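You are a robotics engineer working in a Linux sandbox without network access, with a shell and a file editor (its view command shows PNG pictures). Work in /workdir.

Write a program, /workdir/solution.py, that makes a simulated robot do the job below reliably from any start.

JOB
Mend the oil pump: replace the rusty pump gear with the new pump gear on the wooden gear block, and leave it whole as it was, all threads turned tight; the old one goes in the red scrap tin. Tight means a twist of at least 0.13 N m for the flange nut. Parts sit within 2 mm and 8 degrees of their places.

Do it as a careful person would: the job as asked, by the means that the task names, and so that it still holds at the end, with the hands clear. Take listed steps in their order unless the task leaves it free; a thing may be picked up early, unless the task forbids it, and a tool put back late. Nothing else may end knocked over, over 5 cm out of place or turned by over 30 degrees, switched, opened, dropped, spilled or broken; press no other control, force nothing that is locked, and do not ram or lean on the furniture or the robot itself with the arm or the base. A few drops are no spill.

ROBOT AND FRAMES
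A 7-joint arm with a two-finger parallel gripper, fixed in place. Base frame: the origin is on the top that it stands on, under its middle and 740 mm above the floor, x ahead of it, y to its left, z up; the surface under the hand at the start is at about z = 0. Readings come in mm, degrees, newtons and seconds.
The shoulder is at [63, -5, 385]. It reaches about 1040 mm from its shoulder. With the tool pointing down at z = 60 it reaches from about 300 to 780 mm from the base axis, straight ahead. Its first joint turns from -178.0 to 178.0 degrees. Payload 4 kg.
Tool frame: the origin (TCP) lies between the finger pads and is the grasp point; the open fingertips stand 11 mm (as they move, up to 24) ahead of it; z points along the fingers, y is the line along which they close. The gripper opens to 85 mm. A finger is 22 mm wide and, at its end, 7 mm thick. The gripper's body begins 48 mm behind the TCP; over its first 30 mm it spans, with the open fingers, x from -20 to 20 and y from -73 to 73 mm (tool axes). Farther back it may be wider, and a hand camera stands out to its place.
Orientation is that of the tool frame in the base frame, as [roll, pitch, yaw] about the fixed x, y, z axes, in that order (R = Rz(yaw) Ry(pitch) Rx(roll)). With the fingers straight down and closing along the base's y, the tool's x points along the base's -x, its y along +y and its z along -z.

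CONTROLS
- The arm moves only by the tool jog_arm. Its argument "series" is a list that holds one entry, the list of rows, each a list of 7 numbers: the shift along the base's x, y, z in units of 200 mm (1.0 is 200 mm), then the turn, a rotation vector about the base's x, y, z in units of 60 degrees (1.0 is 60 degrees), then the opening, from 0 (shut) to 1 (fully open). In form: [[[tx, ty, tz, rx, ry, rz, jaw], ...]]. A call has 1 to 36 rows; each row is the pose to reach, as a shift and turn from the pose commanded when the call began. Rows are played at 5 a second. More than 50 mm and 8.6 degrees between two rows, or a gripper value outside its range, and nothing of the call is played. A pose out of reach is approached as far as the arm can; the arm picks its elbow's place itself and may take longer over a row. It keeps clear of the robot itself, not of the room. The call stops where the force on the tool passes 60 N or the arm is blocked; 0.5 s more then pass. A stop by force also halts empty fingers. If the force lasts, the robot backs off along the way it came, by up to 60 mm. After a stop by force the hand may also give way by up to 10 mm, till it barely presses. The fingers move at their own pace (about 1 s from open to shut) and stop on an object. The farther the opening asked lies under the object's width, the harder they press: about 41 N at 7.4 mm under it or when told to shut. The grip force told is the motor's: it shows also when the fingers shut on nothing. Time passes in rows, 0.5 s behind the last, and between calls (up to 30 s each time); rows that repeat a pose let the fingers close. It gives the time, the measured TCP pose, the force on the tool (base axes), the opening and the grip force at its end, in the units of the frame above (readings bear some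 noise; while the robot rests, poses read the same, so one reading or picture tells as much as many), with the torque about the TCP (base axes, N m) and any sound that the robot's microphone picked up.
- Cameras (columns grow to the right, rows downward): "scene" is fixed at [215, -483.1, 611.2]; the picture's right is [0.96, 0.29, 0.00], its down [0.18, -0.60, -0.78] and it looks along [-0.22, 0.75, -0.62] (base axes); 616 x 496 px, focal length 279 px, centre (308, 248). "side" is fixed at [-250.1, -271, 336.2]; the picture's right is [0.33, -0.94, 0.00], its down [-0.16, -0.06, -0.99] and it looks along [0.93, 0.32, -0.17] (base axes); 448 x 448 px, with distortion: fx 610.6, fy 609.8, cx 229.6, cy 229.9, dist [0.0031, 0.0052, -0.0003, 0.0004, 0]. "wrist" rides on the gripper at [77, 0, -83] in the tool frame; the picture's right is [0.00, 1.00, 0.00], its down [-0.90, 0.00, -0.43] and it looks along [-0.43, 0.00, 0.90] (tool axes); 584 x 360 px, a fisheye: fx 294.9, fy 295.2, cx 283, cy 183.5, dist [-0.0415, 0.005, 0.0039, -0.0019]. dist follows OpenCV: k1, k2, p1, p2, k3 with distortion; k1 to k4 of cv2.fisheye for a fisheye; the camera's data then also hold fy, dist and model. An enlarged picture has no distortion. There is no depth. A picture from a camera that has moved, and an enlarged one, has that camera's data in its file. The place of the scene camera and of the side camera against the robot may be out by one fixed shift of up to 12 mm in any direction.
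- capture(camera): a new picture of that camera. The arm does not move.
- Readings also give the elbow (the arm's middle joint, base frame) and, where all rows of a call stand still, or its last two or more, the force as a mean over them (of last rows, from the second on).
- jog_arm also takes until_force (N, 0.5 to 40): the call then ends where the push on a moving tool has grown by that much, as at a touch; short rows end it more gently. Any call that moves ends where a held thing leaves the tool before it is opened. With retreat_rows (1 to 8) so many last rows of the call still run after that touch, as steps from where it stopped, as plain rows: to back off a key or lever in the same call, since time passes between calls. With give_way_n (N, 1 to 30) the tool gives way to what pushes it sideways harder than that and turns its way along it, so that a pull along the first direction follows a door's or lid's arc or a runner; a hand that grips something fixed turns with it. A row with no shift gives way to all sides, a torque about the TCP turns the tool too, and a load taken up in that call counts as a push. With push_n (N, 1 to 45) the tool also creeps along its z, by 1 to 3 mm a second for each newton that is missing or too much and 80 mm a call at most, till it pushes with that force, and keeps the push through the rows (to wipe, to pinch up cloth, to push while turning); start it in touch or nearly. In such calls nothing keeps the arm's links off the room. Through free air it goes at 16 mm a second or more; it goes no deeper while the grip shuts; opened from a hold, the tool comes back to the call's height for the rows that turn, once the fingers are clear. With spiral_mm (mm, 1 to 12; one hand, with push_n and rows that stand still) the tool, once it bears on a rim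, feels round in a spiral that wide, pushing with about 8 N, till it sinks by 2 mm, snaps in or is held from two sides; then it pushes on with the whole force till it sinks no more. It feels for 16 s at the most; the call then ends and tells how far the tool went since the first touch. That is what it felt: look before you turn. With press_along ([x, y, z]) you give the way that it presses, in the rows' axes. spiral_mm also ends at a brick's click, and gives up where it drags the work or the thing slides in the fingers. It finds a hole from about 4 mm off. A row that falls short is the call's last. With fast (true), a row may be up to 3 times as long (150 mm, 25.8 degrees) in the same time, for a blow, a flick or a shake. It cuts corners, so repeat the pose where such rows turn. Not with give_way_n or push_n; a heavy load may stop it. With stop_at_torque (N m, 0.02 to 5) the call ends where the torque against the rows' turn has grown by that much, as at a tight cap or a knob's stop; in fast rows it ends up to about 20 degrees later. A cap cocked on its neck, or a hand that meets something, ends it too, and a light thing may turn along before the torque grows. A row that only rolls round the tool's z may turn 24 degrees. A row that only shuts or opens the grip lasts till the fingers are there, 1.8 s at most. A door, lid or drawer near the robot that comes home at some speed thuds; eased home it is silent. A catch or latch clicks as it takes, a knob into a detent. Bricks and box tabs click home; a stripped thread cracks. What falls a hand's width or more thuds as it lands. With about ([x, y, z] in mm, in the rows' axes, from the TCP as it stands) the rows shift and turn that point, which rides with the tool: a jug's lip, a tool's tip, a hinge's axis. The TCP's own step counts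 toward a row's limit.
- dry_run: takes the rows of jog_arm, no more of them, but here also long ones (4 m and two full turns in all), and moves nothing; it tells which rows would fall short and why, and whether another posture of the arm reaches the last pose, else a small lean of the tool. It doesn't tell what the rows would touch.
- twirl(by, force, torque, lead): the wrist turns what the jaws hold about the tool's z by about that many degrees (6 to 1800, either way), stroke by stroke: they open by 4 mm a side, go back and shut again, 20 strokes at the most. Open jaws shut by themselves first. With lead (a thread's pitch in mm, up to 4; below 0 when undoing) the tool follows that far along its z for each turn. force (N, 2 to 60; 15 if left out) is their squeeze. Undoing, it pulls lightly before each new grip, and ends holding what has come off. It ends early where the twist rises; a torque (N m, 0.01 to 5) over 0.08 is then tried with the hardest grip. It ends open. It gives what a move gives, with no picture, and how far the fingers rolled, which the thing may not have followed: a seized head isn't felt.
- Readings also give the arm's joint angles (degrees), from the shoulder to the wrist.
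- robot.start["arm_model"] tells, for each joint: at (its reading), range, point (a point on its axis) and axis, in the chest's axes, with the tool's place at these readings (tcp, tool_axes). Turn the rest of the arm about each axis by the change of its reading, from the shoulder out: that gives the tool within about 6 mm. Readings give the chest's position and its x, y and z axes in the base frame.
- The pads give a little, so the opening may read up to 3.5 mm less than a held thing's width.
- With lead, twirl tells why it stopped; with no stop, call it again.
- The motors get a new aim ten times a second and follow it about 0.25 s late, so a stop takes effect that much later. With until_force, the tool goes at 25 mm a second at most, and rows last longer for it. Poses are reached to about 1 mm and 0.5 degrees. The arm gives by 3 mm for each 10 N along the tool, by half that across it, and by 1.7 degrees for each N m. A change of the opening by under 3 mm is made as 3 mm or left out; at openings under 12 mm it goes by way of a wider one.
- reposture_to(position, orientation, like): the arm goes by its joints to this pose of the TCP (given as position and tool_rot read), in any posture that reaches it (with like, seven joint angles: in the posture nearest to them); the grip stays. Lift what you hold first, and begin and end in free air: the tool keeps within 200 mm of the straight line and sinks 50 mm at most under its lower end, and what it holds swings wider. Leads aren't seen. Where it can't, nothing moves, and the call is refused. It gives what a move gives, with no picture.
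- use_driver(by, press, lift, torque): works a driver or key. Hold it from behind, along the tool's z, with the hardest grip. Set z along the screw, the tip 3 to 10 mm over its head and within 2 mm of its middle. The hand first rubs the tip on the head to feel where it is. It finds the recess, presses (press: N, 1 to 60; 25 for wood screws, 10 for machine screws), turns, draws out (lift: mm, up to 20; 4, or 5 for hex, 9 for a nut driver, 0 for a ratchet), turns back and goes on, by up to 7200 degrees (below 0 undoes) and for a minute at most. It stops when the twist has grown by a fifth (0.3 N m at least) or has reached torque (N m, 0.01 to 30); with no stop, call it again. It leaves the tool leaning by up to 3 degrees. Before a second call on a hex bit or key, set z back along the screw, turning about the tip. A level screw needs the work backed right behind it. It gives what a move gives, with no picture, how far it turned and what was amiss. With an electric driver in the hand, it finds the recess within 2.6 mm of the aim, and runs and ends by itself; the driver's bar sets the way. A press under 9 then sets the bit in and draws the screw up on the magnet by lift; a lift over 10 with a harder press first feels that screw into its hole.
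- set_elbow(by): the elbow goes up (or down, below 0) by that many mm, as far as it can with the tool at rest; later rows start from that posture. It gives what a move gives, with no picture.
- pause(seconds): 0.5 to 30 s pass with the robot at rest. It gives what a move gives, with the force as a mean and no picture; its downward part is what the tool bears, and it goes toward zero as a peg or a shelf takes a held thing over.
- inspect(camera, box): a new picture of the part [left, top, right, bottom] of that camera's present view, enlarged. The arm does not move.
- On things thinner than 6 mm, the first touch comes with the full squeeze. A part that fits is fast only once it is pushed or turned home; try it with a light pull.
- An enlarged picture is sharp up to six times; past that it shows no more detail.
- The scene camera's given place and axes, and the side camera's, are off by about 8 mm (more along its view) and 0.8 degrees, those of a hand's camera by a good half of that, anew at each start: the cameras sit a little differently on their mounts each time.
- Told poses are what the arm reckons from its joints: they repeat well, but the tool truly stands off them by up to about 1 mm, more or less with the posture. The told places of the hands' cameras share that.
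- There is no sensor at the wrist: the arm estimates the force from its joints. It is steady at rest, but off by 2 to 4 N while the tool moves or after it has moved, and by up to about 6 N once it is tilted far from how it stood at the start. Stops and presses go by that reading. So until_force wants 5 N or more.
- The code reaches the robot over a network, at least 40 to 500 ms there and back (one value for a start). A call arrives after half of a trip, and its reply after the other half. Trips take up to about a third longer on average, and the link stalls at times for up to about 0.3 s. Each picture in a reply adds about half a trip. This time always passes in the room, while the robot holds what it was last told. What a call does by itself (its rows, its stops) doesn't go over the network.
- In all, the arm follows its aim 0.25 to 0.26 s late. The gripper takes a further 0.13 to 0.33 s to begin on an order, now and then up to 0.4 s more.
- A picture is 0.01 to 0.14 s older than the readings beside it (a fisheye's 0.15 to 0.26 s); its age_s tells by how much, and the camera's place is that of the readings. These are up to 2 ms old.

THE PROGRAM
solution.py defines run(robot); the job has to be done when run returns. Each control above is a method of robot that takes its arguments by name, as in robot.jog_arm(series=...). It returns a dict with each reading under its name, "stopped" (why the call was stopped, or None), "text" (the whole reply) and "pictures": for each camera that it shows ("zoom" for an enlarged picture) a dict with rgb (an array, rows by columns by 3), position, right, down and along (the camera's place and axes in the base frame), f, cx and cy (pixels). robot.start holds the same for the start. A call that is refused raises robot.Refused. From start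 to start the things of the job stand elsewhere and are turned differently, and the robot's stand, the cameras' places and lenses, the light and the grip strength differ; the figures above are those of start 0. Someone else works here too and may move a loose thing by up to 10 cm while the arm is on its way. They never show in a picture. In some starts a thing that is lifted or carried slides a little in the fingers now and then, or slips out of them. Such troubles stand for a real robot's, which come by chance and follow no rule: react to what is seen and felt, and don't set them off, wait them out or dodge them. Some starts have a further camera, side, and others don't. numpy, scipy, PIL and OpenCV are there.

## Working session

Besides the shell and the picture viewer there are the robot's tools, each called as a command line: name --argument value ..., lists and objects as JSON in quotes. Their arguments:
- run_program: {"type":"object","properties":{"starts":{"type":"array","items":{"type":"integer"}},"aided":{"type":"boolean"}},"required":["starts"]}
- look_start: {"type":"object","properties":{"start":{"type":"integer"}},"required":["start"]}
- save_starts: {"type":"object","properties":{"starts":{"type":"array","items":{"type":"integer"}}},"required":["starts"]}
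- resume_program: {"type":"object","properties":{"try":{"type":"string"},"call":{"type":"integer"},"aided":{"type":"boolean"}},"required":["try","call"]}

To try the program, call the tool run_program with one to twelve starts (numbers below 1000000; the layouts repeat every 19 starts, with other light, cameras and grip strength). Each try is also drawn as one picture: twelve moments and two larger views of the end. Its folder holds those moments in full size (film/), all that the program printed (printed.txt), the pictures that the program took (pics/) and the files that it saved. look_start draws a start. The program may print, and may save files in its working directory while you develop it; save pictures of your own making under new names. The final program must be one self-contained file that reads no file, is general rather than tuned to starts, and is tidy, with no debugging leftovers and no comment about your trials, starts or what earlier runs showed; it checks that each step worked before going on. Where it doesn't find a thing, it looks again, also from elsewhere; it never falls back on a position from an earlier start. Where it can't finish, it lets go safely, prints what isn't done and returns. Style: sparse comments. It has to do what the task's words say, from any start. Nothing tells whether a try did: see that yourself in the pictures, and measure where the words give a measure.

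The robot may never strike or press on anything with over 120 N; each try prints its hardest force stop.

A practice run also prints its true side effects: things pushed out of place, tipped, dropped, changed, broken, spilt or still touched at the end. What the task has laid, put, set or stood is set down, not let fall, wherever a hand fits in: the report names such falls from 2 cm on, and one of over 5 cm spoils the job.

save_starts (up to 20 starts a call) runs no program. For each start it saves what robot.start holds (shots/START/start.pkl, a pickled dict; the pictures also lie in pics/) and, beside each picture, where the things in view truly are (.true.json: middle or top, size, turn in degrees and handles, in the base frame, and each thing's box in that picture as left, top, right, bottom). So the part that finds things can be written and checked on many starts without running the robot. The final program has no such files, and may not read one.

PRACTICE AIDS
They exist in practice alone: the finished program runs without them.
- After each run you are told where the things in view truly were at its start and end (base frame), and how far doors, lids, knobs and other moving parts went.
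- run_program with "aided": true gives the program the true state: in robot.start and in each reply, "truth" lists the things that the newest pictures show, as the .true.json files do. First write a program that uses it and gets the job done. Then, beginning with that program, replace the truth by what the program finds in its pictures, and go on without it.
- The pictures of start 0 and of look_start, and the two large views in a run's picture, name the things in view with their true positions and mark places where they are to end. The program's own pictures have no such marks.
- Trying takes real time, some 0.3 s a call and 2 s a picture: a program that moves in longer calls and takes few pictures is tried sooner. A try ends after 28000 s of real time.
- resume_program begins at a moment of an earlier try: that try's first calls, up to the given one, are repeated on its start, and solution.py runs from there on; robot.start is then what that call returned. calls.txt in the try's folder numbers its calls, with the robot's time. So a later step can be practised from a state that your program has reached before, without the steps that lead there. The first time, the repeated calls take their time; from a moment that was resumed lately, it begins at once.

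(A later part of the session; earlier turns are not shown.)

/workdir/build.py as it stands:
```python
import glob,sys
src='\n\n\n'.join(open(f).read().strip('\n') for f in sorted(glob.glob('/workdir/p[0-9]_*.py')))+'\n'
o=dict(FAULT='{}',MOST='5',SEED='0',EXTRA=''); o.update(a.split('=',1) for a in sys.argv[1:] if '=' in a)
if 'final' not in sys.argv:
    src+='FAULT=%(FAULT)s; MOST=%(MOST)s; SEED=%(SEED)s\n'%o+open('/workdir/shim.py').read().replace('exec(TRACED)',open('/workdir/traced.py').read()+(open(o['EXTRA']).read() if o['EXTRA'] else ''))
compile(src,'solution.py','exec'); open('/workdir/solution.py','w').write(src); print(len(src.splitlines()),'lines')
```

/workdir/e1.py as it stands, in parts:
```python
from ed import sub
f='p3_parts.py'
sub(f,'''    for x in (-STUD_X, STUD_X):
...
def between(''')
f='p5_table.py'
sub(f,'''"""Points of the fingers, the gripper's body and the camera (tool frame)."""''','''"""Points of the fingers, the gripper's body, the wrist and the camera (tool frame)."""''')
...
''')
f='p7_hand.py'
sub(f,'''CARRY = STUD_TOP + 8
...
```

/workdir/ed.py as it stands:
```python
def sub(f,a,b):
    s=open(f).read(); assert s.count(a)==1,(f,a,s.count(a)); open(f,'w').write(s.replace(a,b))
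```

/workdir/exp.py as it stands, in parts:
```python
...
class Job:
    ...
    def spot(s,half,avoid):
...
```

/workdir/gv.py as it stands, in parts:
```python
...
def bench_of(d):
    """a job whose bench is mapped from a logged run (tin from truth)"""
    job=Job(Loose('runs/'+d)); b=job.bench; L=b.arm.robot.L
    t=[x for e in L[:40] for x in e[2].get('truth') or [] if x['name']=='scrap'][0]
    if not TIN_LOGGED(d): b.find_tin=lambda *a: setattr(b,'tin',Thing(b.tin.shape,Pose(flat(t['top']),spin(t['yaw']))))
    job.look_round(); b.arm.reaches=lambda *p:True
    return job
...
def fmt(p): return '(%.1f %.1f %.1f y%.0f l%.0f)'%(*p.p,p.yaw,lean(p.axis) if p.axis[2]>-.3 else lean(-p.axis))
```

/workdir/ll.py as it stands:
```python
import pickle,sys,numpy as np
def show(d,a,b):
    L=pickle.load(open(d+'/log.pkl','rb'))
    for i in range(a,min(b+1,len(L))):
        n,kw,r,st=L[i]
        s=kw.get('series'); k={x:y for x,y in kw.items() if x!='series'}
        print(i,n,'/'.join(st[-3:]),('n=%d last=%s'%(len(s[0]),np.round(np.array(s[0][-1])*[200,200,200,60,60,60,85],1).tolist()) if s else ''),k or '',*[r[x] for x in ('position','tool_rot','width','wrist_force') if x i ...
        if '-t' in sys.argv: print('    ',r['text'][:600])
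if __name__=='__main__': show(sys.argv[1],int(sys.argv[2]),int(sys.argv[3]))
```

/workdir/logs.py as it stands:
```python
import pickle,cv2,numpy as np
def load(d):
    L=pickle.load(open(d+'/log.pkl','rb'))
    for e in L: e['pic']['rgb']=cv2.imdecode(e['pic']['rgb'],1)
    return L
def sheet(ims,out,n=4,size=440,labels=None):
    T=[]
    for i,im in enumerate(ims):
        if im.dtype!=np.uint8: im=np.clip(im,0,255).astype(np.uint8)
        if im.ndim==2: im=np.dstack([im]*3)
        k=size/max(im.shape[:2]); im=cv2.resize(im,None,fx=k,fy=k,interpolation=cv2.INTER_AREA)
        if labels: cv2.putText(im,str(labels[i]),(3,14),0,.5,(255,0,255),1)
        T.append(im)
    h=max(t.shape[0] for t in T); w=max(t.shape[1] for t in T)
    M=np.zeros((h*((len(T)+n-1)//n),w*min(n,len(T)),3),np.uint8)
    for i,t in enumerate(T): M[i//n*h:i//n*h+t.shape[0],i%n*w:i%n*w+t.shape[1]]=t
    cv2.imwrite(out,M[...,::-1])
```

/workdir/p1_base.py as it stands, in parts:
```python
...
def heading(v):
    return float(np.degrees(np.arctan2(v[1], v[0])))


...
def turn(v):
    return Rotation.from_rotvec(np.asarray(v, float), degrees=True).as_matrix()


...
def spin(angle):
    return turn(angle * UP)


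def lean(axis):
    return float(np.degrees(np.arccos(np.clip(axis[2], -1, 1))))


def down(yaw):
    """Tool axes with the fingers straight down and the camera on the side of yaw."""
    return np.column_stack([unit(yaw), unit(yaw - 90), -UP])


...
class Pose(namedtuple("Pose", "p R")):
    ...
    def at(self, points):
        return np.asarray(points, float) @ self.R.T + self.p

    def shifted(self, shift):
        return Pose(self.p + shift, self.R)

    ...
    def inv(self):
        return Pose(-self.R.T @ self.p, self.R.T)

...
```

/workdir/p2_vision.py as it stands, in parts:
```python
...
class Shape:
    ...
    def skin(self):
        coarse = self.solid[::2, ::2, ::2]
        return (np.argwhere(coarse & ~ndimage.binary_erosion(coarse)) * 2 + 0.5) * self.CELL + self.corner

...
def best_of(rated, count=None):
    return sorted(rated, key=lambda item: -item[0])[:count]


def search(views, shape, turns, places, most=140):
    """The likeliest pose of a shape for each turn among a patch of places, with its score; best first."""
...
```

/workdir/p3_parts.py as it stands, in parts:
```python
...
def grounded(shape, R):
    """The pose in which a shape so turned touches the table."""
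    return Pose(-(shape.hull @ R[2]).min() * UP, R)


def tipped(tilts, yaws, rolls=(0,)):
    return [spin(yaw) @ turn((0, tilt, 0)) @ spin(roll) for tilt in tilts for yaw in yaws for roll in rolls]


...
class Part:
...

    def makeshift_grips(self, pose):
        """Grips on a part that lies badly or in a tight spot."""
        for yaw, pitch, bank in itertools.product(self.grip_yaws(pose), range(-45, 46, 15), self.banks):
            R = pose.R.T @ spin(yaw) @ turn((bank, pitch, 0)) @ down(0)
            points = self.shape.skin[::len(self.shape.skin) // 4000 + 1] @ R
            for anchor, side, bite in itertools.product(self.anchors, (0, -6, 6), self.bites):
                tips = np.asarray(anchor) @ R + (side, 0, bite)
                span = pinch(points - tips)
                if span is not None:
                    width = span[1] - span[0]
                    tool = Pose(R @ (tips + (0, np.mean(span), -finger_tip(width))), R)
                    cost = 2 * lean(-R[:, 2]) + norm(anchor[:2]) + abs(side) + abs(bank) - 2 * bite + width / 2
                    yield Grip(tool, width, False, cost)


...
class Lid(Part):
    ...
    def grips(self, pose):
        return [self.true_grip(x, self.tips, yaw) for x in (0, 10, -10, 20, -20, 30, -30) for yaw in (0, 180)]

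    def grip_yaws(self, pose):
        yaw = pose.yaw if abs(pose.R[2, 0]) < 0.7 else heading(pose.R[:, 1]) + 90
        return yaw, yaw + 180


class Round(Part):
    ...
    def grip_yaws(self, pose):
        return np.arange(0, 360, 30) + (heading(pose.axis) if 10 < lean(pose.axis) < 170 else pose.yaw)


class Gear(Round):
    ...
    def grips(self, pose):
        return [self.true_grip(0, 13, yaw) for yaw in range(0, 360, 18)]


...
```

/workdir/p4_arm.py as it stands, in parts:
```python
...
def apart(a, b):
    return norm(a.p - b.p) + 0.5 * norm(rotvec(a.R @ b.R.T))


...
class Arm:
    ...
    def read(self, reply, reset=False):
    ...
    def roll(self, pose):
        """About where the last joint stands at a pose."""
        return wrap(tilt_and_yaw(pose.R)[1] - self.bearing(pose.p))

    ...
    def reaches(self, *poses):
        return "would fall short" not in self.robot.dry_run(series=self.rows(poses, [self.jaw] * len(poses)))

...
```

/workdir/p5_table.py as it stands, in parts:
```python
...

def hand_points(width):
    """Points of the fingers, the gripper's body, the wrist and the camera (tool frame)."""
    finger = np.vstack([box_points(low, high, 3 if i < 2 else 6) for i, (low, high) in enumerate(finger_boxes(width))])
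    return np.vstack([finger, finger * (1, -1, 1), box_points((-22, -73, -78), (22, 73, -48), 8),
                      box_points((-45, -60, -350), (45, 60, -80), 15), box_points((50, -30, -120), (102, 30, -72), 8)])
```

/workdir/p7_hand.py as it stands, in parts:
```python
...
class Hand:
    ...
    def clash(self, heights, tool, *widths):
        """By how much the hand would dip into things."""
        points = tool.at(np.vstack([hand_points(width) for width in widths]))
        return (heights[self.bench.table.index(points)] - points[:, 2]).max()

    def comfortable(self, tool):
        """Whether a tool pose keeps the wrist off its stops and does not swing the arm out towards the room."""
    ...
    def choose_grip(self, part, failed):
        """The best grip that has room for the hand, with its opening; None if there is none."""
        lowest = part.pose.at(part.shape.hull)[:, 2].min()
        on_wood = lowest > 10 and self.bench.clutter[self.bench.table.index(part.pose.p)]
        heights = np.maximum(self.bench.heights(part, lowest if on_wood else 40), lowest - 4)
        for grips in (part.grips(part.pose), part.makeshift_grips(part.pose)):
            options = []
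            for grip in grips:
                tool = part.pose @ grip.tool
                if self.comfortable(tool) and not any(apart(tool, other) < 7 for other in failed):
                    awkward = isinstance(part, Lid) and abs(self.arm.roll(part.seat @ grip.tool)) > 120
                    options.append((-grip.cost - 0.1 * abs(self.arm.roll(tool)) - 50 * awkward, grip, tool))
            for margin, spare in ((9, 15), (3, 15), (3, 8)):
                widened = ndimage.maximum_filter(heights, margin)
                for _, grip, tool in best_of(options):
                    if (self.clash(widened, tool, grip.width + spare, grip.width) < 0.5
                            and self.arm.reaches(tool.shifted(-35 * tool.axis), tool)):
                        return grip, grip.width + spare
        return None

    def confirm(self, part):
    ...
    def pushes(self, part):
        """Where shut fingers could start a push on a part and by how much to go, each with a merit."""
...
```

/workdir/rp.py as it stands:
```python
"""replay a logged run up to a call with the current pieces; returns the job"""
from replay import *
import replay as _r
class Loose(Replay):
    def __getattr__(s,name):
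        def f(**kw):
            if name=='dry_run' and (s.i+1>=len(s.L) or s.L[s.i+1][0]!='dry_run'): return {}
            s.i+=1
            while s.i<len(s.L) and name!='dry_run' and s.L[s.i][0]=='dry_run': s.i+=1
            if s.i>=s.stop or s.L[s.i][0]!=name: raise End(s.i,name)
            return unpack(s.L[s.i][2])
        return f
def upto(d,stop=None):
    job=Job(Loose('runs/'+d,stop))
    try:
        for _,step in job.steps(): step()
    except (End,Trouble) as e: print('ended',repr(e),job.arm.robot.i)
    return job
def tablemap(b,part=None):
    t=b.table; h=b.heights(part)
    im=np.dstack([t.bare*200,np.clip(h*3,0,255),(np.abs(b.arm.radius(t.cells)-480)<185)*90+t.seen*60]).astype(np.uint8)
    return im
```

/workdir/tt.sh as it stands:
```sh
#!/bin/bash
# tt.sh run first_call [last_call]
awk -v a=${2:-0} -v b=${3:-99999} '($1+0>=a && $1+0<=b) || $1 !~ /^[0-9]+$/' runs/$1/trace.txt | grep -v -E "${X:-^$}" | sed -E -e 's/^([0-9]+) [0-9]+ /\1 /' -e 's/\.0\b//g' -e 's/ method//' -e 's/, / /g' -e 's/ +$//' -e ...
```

```bash
cd /workdir && X='guesses' W=170 bash tt.sh 027_start61 40 | head -60; cat pic.py
```

```text
74  transfer flange nut
76  FAULT row 1 of 8 T(209.6 591.1 128.2 y-179 l0)
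76  set_down raised Slipped()
76  lose flange nut
78  hunt flange nut [179.9 594.8 0]
82  examine P(179.9 594.8 0 y31 l0) False P(179.9 594.8 0 y31 l0) true(204 566 20 y-114 l90) true(240 474 82 y-90 l0) 0.25
86  examine P(239.5 585.3 91 y89.9 l0) False P(179.9 594.8 0 y31 l0) true(204 566 20 y-114 l90) true(240 474 82 y-90 l0) 0.26
101  tiles [179.9 594.8 0] 220.00
105  examine P(201.2 614.2 13.9 y29.1 l2) False P(179.9 594.8 0 y31 l0) true(204 566 20 y-114 l90) true(240 474 82 y-90 l0) 0.27
109  examine P(191 447.6 15 y113.6 l101) False P(179.9 594.8 0 y31 l0) true(204 566 20 y-114 l90) true(240 474 82 y-90 l0) 0.34
113  examine P(230.7 386.5 23.8 y-6.9 l46) False P(179.9 594.8 0 y31 l0) true(204 566 20 y-114 l90) true(240 474 82 y-90 l0) 0.35
117  examine P(208.1 562.8 20.1 y57.6 l87) True P(208.8 562.9 19.4 y63.4 l90) true(204 566 20 y-114 l90) 0.59
117  choose_grip None
117  shove flange nut
117  hunt flange nut [179.9 594.8 0]
121  examine P(208.8 562.9 19.4 y63.4 l90) True P(209.3 563.1 19.6 y65 l90) true(204 566 20 y-114 l90) 0.62
121  choose_grip None
121  shove flange nut
121  hunt flange nut [179.9 594.8 0]
125  examine P(209.3 563.1 19.6 y65 l90) True P(199.1 567.4 18.4 y72 l85) true(204 566 20 y-114 l90) 0.50
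125  choose_grip None
125  shove flange nut
125  hunt flange nut [179.9 594.8 0]
129  examine P(199.1 567.4 18.4 y72 l85) True P(198.4 567.8 18.6 y69 l87) true(204 566 20 y-114 l90) 0.53
129  choose_grip None
129  shove flange nut
129  hunt flange nut [179.9 594.8 0]
133  examine P(198.4 567.8 18.6 y69 l87) False P(198.4 567.8 18.6 y69 l87) true(204 566 20 y-114 l90) true(240 474 82 y-90 l0) 0.00
137  examine P(239.5 585.3 91 y89.9 l0) False P(198.4 567.8 18.6 y69 l87) true(204 566 20 y-114 l90) true(240 474 82 y-90 l0) 0.27
152  tiles [179.9 594.8 0] 220.00
156  examine P(242.6 392.4 18.6 y-77.1 l100) False P(198.4 567.8 18.6 y69 l87) true(204 566 20 y-114 l90) true(240 474 82 y-90 l0) 0.30
160  examine P(200.5 614 11.6 y29.8 l3) False P(198.4 567.8 18.6 y69 l87) true(204 566 20 y-114 l90) true(240 474 82 y-90 l0) 0.28
164  examine P(190.9 446.9 13.7 y113.7 l100) False P(198.4 567.8 18.6 y69 l87) true(204 566 20 y-114 l90) true(240 474 82 y-90 l0) 0.33
168  examine P(230.7 386.2 23.3 y-6.6 l46) False P(198.4 567.8 18.6 y69 l87) true(204 566 20 y-114 l90) true(240 474 82 y-90 l0) 0.36
172  examine T(222 463.3 80.6 y-19 l49) False P(198.4 567.8 18.6 y69 l87) true(204 566 20 y-114 l90) true(240 474 82 y-90 l0) 0.29
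187  tiles [239.4 529.3 0] 330.00
191  examine P(201.4 613.1 15.5 y25.3 l13) False P(198.4 567.8 18.6 y69 l87) true(204 566 20 y-114 l90) true(240 474 82 y-90 l0) 0.26
195  examine P(219.3 624.3 1.6 y125.8 l95) False P(198.4 567.8 18.6 y69 l87) true(204 566 20 y-114 l90) true(240 474 82 y-90 l0) 0.29
199  examine P(238.6 546.5 80.2 y24.9 l15) False P(198.4 567.8 18.6 y69 l87) true(204 566 20 y-114 l90) true(240 474 82 y-90 l0) 0.30
203  examine P(252.5 395.7 -1 y90 l91) False P(198.4 567.8 18.6 y69 l87) true(204 566 20 y-114 l90) true(240 474 82 y-90 l0) 0.33
207  examine P(196.7 659 4.7 y-2.2 l76) False P(198.4 567.8 18.6 y69 l87) true(204 566 20 y-114 l90) true(240 474 82 y-90 l0) 0.25
222  tiles [7.6 477.1 0] 330.00
226  examine P(194.7 657.6 12.2 y157 l75) False P(198.4 567.8 18.6 y69 l87) true(204 566 20 y-114 l90) true(240 474 82 y-90 l0) 0.25
230  examine P(225.4 598.8 71.4 y13.9 l93) False P(198.4 567.8 18.6 y69 l87) true(204 566 20 y-114 l90) true(240 474 82 y-90 l0) 0.34
234  examine P(223.6 460.8 69.9 y168.2 l91) False P(198.4 567.8 18.6 y69 l87) true(204 566 20 y-114 l90) true(240 474 82 y-90 l0) 0.32
238  examine T(240.1 336.5 25.7 y155 l64) False P(198.4 567.8 18.6 y69 l87) true(204 566 20 y-114 l90) true(240 474 82 y-90 l0) 0.30
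242  examine P(203.5 443.8 6 y36 l22) False P(198.4 567.8 18.6 y69 l87) true(204 566 20 y-114 l90) true(240 474 82 y-90 l0) 0.32
246  examine P(238.4 511 81.8 y4.4 l48) False P(198.4 567.8 18.6 y69 l87) true(204 566 20 y-114 l90) true(240 474 82 y-90 l0) 0.30
261  tiles [391.8 346.9 0] 330.00
265  examine T(297.6 571.9 16.4 y154 l70) False P(198.4 567.8 18.6 y69 l87) true(204 566 20 y-114 l90) true(240 474 82 y-90 l0) 0.20
269  examine T(205.8 442.6 21.5 y-173 l10) False P(198.4 567.8 18.6 y69 l87) true(204 566 20 y-114 l90) true(240 474 82 y-90 l0) 0.31
273  examine P(299.3 645.1 21.5 y20.8 l58) False P(198.4 567.8 18.6 y69 l87) true(204 566 20 y-114 l90) true(240 474 82 y-90 l0) 0.24
277  examine T(246.3 506.3 88.7 y45 l40) False P(198.4 567.8 18.6 y69 l87) true(204 566 20 y-114 l90) true(240 474 82 y-90 l0) 0.31
281  examine T(276.5 624.3 8.1 y-3 l59) False P(198.4 567.8 18.6 y69 l87) true(204 566 20 y-114 l90) true(240 474 82 y-90 l0) 0.24
281  hunt flange nut [179.9 594.8 0]
285  examine P(198.4 567.8 18.6 y69 l87) True P(209.5 562.9 19.3 y66.3 l91) true(204 566 20 y-114 l90) 0.65
285  choose_grip None
285  shove flange nut
285  hunt flange nut [179.9 594.8 0]
289  examine P(209.5 562.9 19.3 y66.3 l91) True P(209.4 562.7 19.3 y65.2 l90) true(204 566 20 y-114 l90) 0.65
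"""pic.py run:call ... -> v/a.png"""
import sys,pickle,cv2
from logs import sheet
ims=[];C={}
for a in sys.argv[1:]:
    d,i=a.split(':'); L=C.setdefault(d,None) or pickle.load(open('runs/%s/log.pkl'%d,'rb')); C[d]=L
    i=int(i)
    while not L[i][2].get('pictures'): i-=1
    ims.append(cv2.imdecode(list(L[i][2]['pictures'].values())[0]['rgb'],1))
n=min(len(ims),4); sheet(ims,'v/a.png',n,400 if n>2 else 520)
```

```bash
cd /workdir && python pic.py 027_start61:119 027_start61:121 027_start61:123 027_start61:125; python ll.py runs/027_start61 70 78
```

```text
70 jog_arm undo_nut/spin_nut/play n=8 last=[0.0, 0.0, 0.0, 0.0, 0.0, 180.0, 0.0]  [240.7, 585.3, 113.3] [179.7, -0.2, -179.2] 16.8 [4.4, 0.4, -1.1]  
71 jog_arm undo_nut/spin_nut/play n=10 last=[0.0, 0.0, 0.8, -0.0, -0.0, -180.0, 30.0]  [239.9, 585.4, 113.9] [-179.9, 0.0, 0.9] 30.4 [3.3, 0.4, -0.9]  
72 jog_arm spin_nut/grip/play n=1 last=[0.0, 0.0, 0.0, 0.0, 0.0, 0.0, 0.0]  [239.7, 585.5, 113.9] [-179.9, 0.0, 1.0] 16.8 [3.3, 0.3, -0.5]  
73 jog_arm undo_nut/spin_nut/play n=8 last=[0.0, 0.0, 0.0, 0.0, 0.0, 180.0, 0.0]  [239.8, 585.4, 114.5] [179.9, 0.0, -178.8] 16.8 [0.0, 1.0, 1.0]  
74 jog_arm undo_nut/feel/play n=1 last=[0.0, 0.0, 7.0, 0.0, 0.0, 0.0, 0.0] {'until_force': 8} [240.0, 585.0, 120.8] [179.9, 0.0, -179.0] 16.8 [0.9, 0.9, 0.1]  
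75 dry_run lay/places/reaches n=1 last=[-120.1, 14.0, -92.0, 0.0, 0.0, 0.0, 0.0]   
76 jog_arm travel/fly/play n=3 last=[-59.9, 10.0, 8.0, 0.0, 0.0, -0.0, 32.8]  [179.8, 594.8, 129.3] [-180.0, 0.2, -179.0] 32.3 [2.2, 3.0, 1.3]  
77 jog_arm let_go/grip/play n=1 last=[0.0, 0.0, 0.0, 0.0, 0.0, 0.0, 85.0]  [179.6, 594.8, 129.1] [179.9, 0.0, -179.0] 85.1 [1.6, 2.8, 1.3]  
78 jog_arm let_go/fly/play n=3 last=[0.0, 0.0, 35.0, 0.0, 0.0, 0.0, 85.0]  [179.4, 595.4, 163.8] [179.9, 0.0, -179.0] 85.1 [2.0, -1.0, 1.2]  
```

View /workdir/v/a.png

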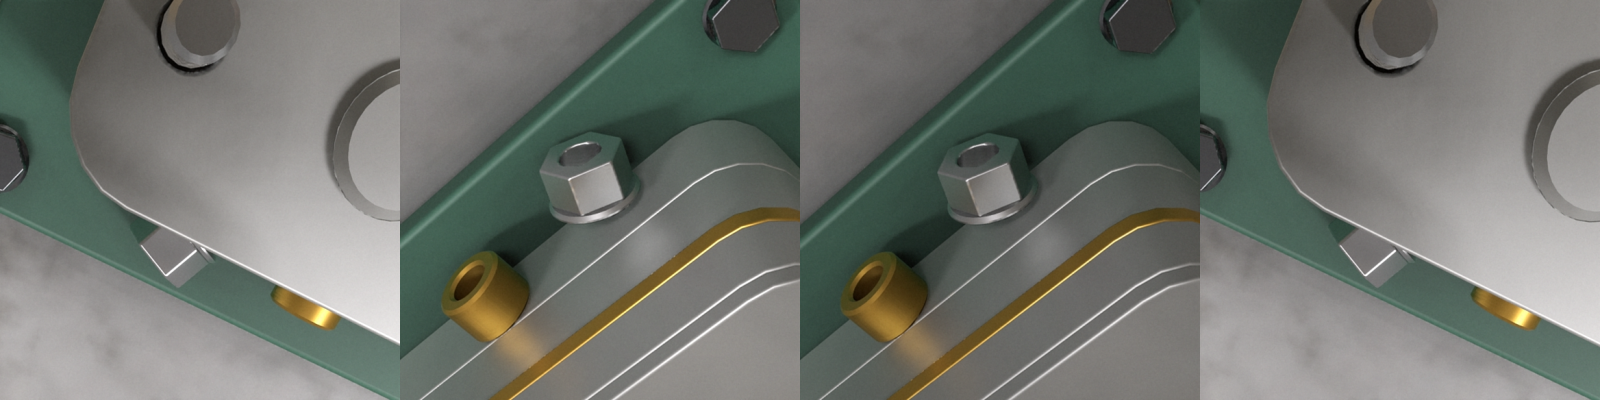

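```bash
cd /workdir && cat > t31.py <<'E'
"""coverage of grips for parts lying on the pump's base"""
from gv import *
import time,sys
d='027_start61'; j=bench_of(d); b=j.bench; P=b.pump; h=j.hand
N=j.nuts[0]; G=j.new; G.pose=None
rng=np.random.default_rng(1)
def rest(part,R,x,side,gap):
    pose=grounded(part.shape,R); pts=pose.at(part.shape.skin)
    for y in np.arange(20,60,0.5):
        q=pts+(x,side*y,10)
        dx=np.maximum(np.abs(q[:,0])-53,0); dist=np.hypot(dx,np.maximum(np.abs(q[:,1])-8.4,0))-17
        port=(np.abs(q[:,0])<8)&(np.abs(q[:,1])<38)&(q[:,2]>16)
        if dist.min()>gap and not port.any(): break
    return P@pose.shifted((x,side*y,10))
cases=[(N,rest(N,tipped([90],[-90],[0])[0],-36,-1,0))]
for k in range(int(sys.argv[1])):
    t=rng.choice([0,180,98,98]); cases.append((N,rest(N,tipped([t],[rng.uniform(0,360)],[rng.choice([0,30])])[0],rng.uniform(-72,72),rng.choice([-1,1]),rng.choice([0,0,3]))))
ok=0
for part,pose in cases:
    part.pose=pose; t=time.time(); r=h.choose_grip(part,[]); l=P.inv@pose
    s='grip %s w%.0f o%.0f'%(fmt(P.inv@pose@r[0].tool),r[0].width,r[1]) if r else 'pushes %d'%len(list(h.pushes(part)))
    ok+=s!='pushes 0'; print(l.p.round(),'lean %.0f way %.0f'%(lean(l.axis),heading(l.axis)),s,'%.0fs'%(time.time()-t),flush=True)
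print(ok,len(cases))
E
timeout 570 python t31.py 24
```

```text
[-36. -25.  20.] lean 90 way -90 pushes 0 15s
[-51.  38.  22.] lean 180 way -18 grip (-53.8 50.0 36.8 y-78 l15) w19 o27 5s
[ 47. -36.  10.] lean 0 way 0 grip (47.6 -47.3 36.9 y-88 l15) w16 o31 2s
[37. 35. 21.] lean 98 way 10 pushes 0 10s
[-28. -27.  21.] lean 98 way -76 pushes 0 13s
[-43.  33.  21.] lean 98 way 145 pushes 0 11s
[ -2. -46.  10.] lean 0 way 0 grip (0.2 -58.1 36.9 y-79 l15) w17 o32 2s
[ 6. 51. 21.] lean 98 way -99 grip (7.0 56.8 40.6 y-99 l15) w19 o34 1s
[  2. -47.  21.] lean 98 way -11 pushes 4 10s
[16. 42. 22.] lean 180 way -80 pushes 0 10s
[ -6. -48.  22.] lean 180 way -170 grip (-9.7 -58.9 36.1 y-110 l30) w19 o34 3s
[13. 46. 22.] lean 180 way -53 grip (11.1 62.6 33.1 y-83 l30) w19 o34 2s
[ 2. 48. 22.] lean 180 way -177 grip (0.5 64.8 33.1 y-87 l30) w19 o34 1s
[26. 38. 10.] lean 0 way 0 pushes 0 8s
[-44. -28.  21.] lean 98 way -71 pushes 0 11s
[ 54. -35.  10.] lean 0 way 0 pushes 0 13s
[ 21. -38.  21.] lean 98 way 3 pushes 0 8s
[-41.  36.  22.] lean 180 way 101 pushes 0 11s
[-50. -35.  21.] lean 98 way -13 pushes 0 8s
[13. 46. 22.] lean 180 way 152 grip (12.3 62.8 33.1 y-88 l30) w19 o34 2s
[ 47. -39.  22.] lean 180 way -29 grip (47.2 -50.3 36.8 y-89 l15) w19 o34 1s
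[39. 36. 10.] lean 0 way 0 grip (39.1 47.3 36.9 y-92 l15) w17 o25 2s
[ 47. -38.  21.] lean 98 way 23 pushes 0 8s
[28. 36. 10.] lean 0 way 0 pushes 0 10s
[-34.  36.  21.] lean 98 way 2 pushes 0 9s
11 25
```

```bash
cd /workdir && python - <<'E'
from ed import sub
sub('p3_parts.py','''    def makeshift_grips(self, pose):
        """Grips on a part that lies badly or in a tight spot."""
        for yaw, pitch, bank in itertools.product(self.grip_yaws(pose), range(-45, 46, 15), self.banks):
            R = pose.R.T @ spin(yaw) @ turn((bank, pitch, 0)) @ down(0)
            points = self.shape.skin[::len(self.shape.skin) // 4000 + 1] @ R
            for anchor, side, bite in itertools.product(self.anchors, (0, -6, 6), self.bites):
''','''    def makeshift_grips(self, pose, swerves=(0,), sides=(0, -6, 6)):
        """Grips on a part that lies badly or in a tight spot."""
        for yaw, swerve, pitch, bank in itertools.product(self.grip_yaws(pose), swerves, range(-45, 46, 15), self.banks):
            R = pose.R.T @ spin(yaw + swerve) @ turn((bank, pitch, 0)) @ down(0)
            points = self.shape.skin[::len(self.shape.skin) // 4000 + 1] @ R
            for anchor, side, bite in itertools.product(self.anchors, sides, self.bites):
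''')
sub('p7_hand.py','''        for grips in (part.grips(part.pose), part.makeshift_grips(part.pose)):
            options = []
            for grip in grips:
                tool = part.pose @ grip.tool
                if self.comfortable(tool) and not any(apart(tool, other) < 7 for other in failed):
                    awkward = isinstance(part, Lid) and abs(self.arm.roll(part.seat @ grip.tool)) > 120
                    options.append((-grip.cost - 0.1 * abs(self.arm.roll(tool)) - 50 * awkward, grip, tool))
            for margin, spare in ((9, 15), (3, 15), (3, 8)):
                widened = ndimage.maximum_filter(heights, margin)
                for _, grip, tool in best_of(options):
                    if (self.clash(widened, tool, grip.width + spare, grip.width) < 0.5
                            and self.arm.reaches(tool.shifted(-35 * tool.axis), tool)):
                        return grip, grip.width + spare
        return None
''','''        for grips in (part.grips(part.pose), part.makeshift_grips(part.pose),
                      part.makeshift_grips(part.pose, (0, -10, 10), (-4, 4, -8, 8, -11, 11))):
            options = []
            for grip in grips:
                tool = part.pose @ grip.tool
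                if (self.clash(heights, tool, grip.width + 6) < 0.5 and self.comfortable(tool)
                        and not any(apart(tool, other) < 7 for other in failed)):
                    awkward = isinstance(part, Lid) and abs(self.arm.roll(part.seat @ grip.tool)) > 120
                    options.append((-grip.cost - 0.1 * abs(self.arm.roll(tool)) - 50 * awkward, grip, tool))
            for margin, spare in ((9, 15), (3, 15), (3, 8), (1, 6)):
                widened = ndimage.maximum_filter(heights, margin)
                for _, grip, tool in best_of(options):
                    if (self.clash(widened, tool, grip.width + spare, grip.width) < 0.5
                            and self.arm.reaches(tool.shifted(-35 * tool.axis), tool)):
                        return grip, grip.width + spare
        return None
''')
sub('p7_hand.py','hand_points(width) for width in widths','hand_points(round(width)) for width in widths')
sub('p5_table.py','def hand_points(width):','@lru_cache(maxsize=100)\ndef hand_points(width):')
E
python build.py >/dev/null; timeout 570 python t31.py 24
```

```text
[-36. -25.  20.] lean 90 way -90 grip (-36.2 -46.1 36.2 y-90 l15) w15 o23 3s
[-51.  38.  22.] lean 180 way -18 grip (-53.8 50.0 36.8 y-78 l15) w19 o27 1s
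[ 47. -36.  10.] lean 0 way 0 grip (47.6 -47.3 36.9 y-88 l15) w16 o31 1s
[37. 35. 21.] lean 98 way 10 pushes 0 7s
[-28. -27.  21.] lean 98 way -76 pushes 0 8s
[-43.  33.  21.] lean 98 way 145 grip (-51.8 54.4 36.3 y-75 l30) w20 o35 2s
[ -2. -46.  10.] lean 0 way 0 grip (0.2 -58.1 36.9 y-79 l15) w17 o32 1s
[ 6. 51. 21.] lean 98 way -99 grip (7.0 56.8 40.6 y-99 l15) w19 o34 0s
[  2. -47.  21.] lean 98 way -11 grip (5.4 -64.6 40.0 y-101 l15) w12 o27 2s
[16. 42. 22.] lean 180 way -80 grip (19.1 57.9 33.6 y-100 l15) w20 o35 4s
[ -6. -48.  22.] lean 180 way -170 grip (-9.7 -58.9 36.1 y-110 l30) w19 o34 1s
[13. 46. 22.] lean 180 way -53 grip (11.1 62.6 33.1 y-83 l30) w19 o34 1s
[ 2. 48. 22.] lean 180 way -177 grip (0.5 64.8 33.1 y-87 l30) w19 o34 1s
[26. 38. 10.] lean 0 way 0 grip (29.9 51.3 36.4 y75 l15) w17 o23 4s
[-44. -28.  21.] lean 98 way -71 grip (-43.8 -46.3 36.7 y-91 l15) w20 o35 2s
[ 54. -35.  10.] lean 0 way 0 grip (56.4 -46.6 36.9 y-80 l15) w16 o22 1s
[ 21. -38.  21.] lean 98 way 3 grip (28.1 -54.4 40.0 y-87 l15) w12 o20 3s
[-41.  36.  22.] lean 180 way 101 grip (-43.4 47.0 36.8 y-79 l15) w19 o25 1s
[-50. -35.  21.] lean 98 way -13 grip (-48.8 -49.5 40.2 y-113 l15) w11 o17 2s
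[13. 46. 22.] lean 180 way 152 grip (12.3 62.8 33.1 y-88 l30) w19 o34 1s
[ 47. -39.  22.] lean 180 way -29 grip (47.2 -50.3 36.8 y-89 l15) w19 o34 1s
[39. 36. 10.] lean 0 way 0 grip (39.1 47.3 36.9 y-92 l15) w17 o25 1s
[ 47. -38.  21.] lean 98 way 23 grip (56.5 -48.4 40.2 y-77 l15) w11 o26 2s
[28. 36. 10.] lean 0 way 0 grip (29.1 49.2 36.4 y-96 l15) w17 o23 2s
[-34.  36.  21.] lean 98 way 2 pushes 0 7s
22 25
```

```bash
cd /workdir && cat > t32.py <<'E'
"""natural slip-outs: where, and where the part ended"""
import glob,re,pickle,numpy as np
n=0
for d in sorted(glob.glob('runs/0*')):
    try: T=open(d+'/trace.txt').read().split('\n')
    except Exception: continue
    n+=1
    pump=[l for l in T if 'calibrate' in l]
    if not pump: continue
    m=re.search(r'P\((\S+) (\S+) \S+ y(\S+) ',pump[0]); px,py,a=map(float,m.groups()); a=np.radians(a)
    loc=lambda x,y:(round((x-px)*np.cos(a)+(y-py)*np.sin(a)),round(-(x-px)*np.sin(a)+(y-py)*np.cos(a)))
    for i,l in enumerate(T):
        if re.search(r'^\d+ \d+ +lose ',l) and not any('FAULT' in x for x in T[i-5:i]):
            ev=[x for x in T[i-5:i] if ' ! ' in x]; pos=re.search(r'\[([-\d.]+), ([-\d.]+), ([-\d.]+)\]',ev[-1]) if ev else None
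            ctx=[x.split()[2] for x in T[i-4:i] if 'raised' in x]
            ex=[x for x in T[i:i+12] if 'true(' in x and 'examine' in x]
            t=re.search(r'true\((\S+) (\S+) (\S+) \S+ l(\d+)',ex[0]) if ex else None
            print(d[5:],l.split(None,3)[3],ctx,'at',pos and (loc(float(pos[1]),float(pos[2])),pos[3]),'->',t and (loc(float(t[1]),float(t[2])),t[3],t[4]))
print(n)
E
python t32.py
```

```text
016_start1 rusty gear [] at ((-18, 0), '128.5') -> ((-18, 1), '42', '0')
016_start15 pump cover ['set_down'] at ((0, 140), '77.9') -> ((1, 131), '11', '0')
016_start15 rusty gear [] at ((-18, 0), '143.0') -> ((-15, 0), '59', '16')
016_start2 wear plate ['insert'] at ((11, 91), '121.0') -> ((10, 135), '9', '13')
018_start10 rusty gear [] at ((19, 0), '158.8') -> ((19, -1), '58', '33')
018_start11 pump cover ['insert'] at ((0, 0), '123.7') -> ((0, 0), '69', '0')
018_start12 flange nut ['insert'] at ((88, -98), '128.1') -> ((91, -108), '6', '0')
018_start6 rusty gear [] at ((-17, -1), '131.4') -> ((-18, -1), '42', '0')
020_start13 wear plate ['set_down'] at ((-197, 205), '82.3') -> None
020_start13 rusty gear [] at ((-18, 0), '127.1') -> None
020_start2 wear plate ['set_down'] at ((-238, 167), '121.5') -> ((-211, 153), '3', '0')
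020_start2 wear plate ['set_down'] at ((-251, 177), '80.6') -> ((-263, 183), '3', '0')
020_start3 flange nut ['set_down'] at ((-70, 113), '35.9') -> ((-69, 114), '6', '0')
020_start3 wear plate ['insert'] at ((170, -211), '116.7') -> ((171, -213), '3', '0')
020_start3 wear plate ['insert'] at ((171, -212), '95.4') -> ((171, -213), '3', '0')
022_start51 new gear ['insert'] at ((-105, 89), '166.0') -> ((-117, 116), '22', '53')
022_start52 flange nut ['set_down'] at ((59, 120), '39.7') -> ((59, 120), '6', '0')
023_start43 pump cover ['set_down', 'right'] at ((-25, 161), '161.1') -> ((-38, 256), '28', '90')
023_start56 flange nut ['insert'] at ((120, -121), '89.7') -> ((120, -120), '6', '0')
025_start53 flange nut ['set_down'] at ((30, 110), '89.0') -> ((28, 117), '6', '0')
025_start53 new gear ['insert'] at ((109, 119), '116.9') -> ((112, 118), '28', '180')
027_start60 wear plate ['insert'] at ((0, 1), '119.9') -> ((24, 136), '3', '180')
027_start60 wear plate ['insert'] at ((24, 134), '86.2') -> ((26, 134), '3', '180')
62
```

```bash
cd /workdir && python build.py 'FAULT={"Nut":0.2,"Lid":0.25,"Gear":0.2}' MOST=2 SEED=0
```

```text
1831 lines
```

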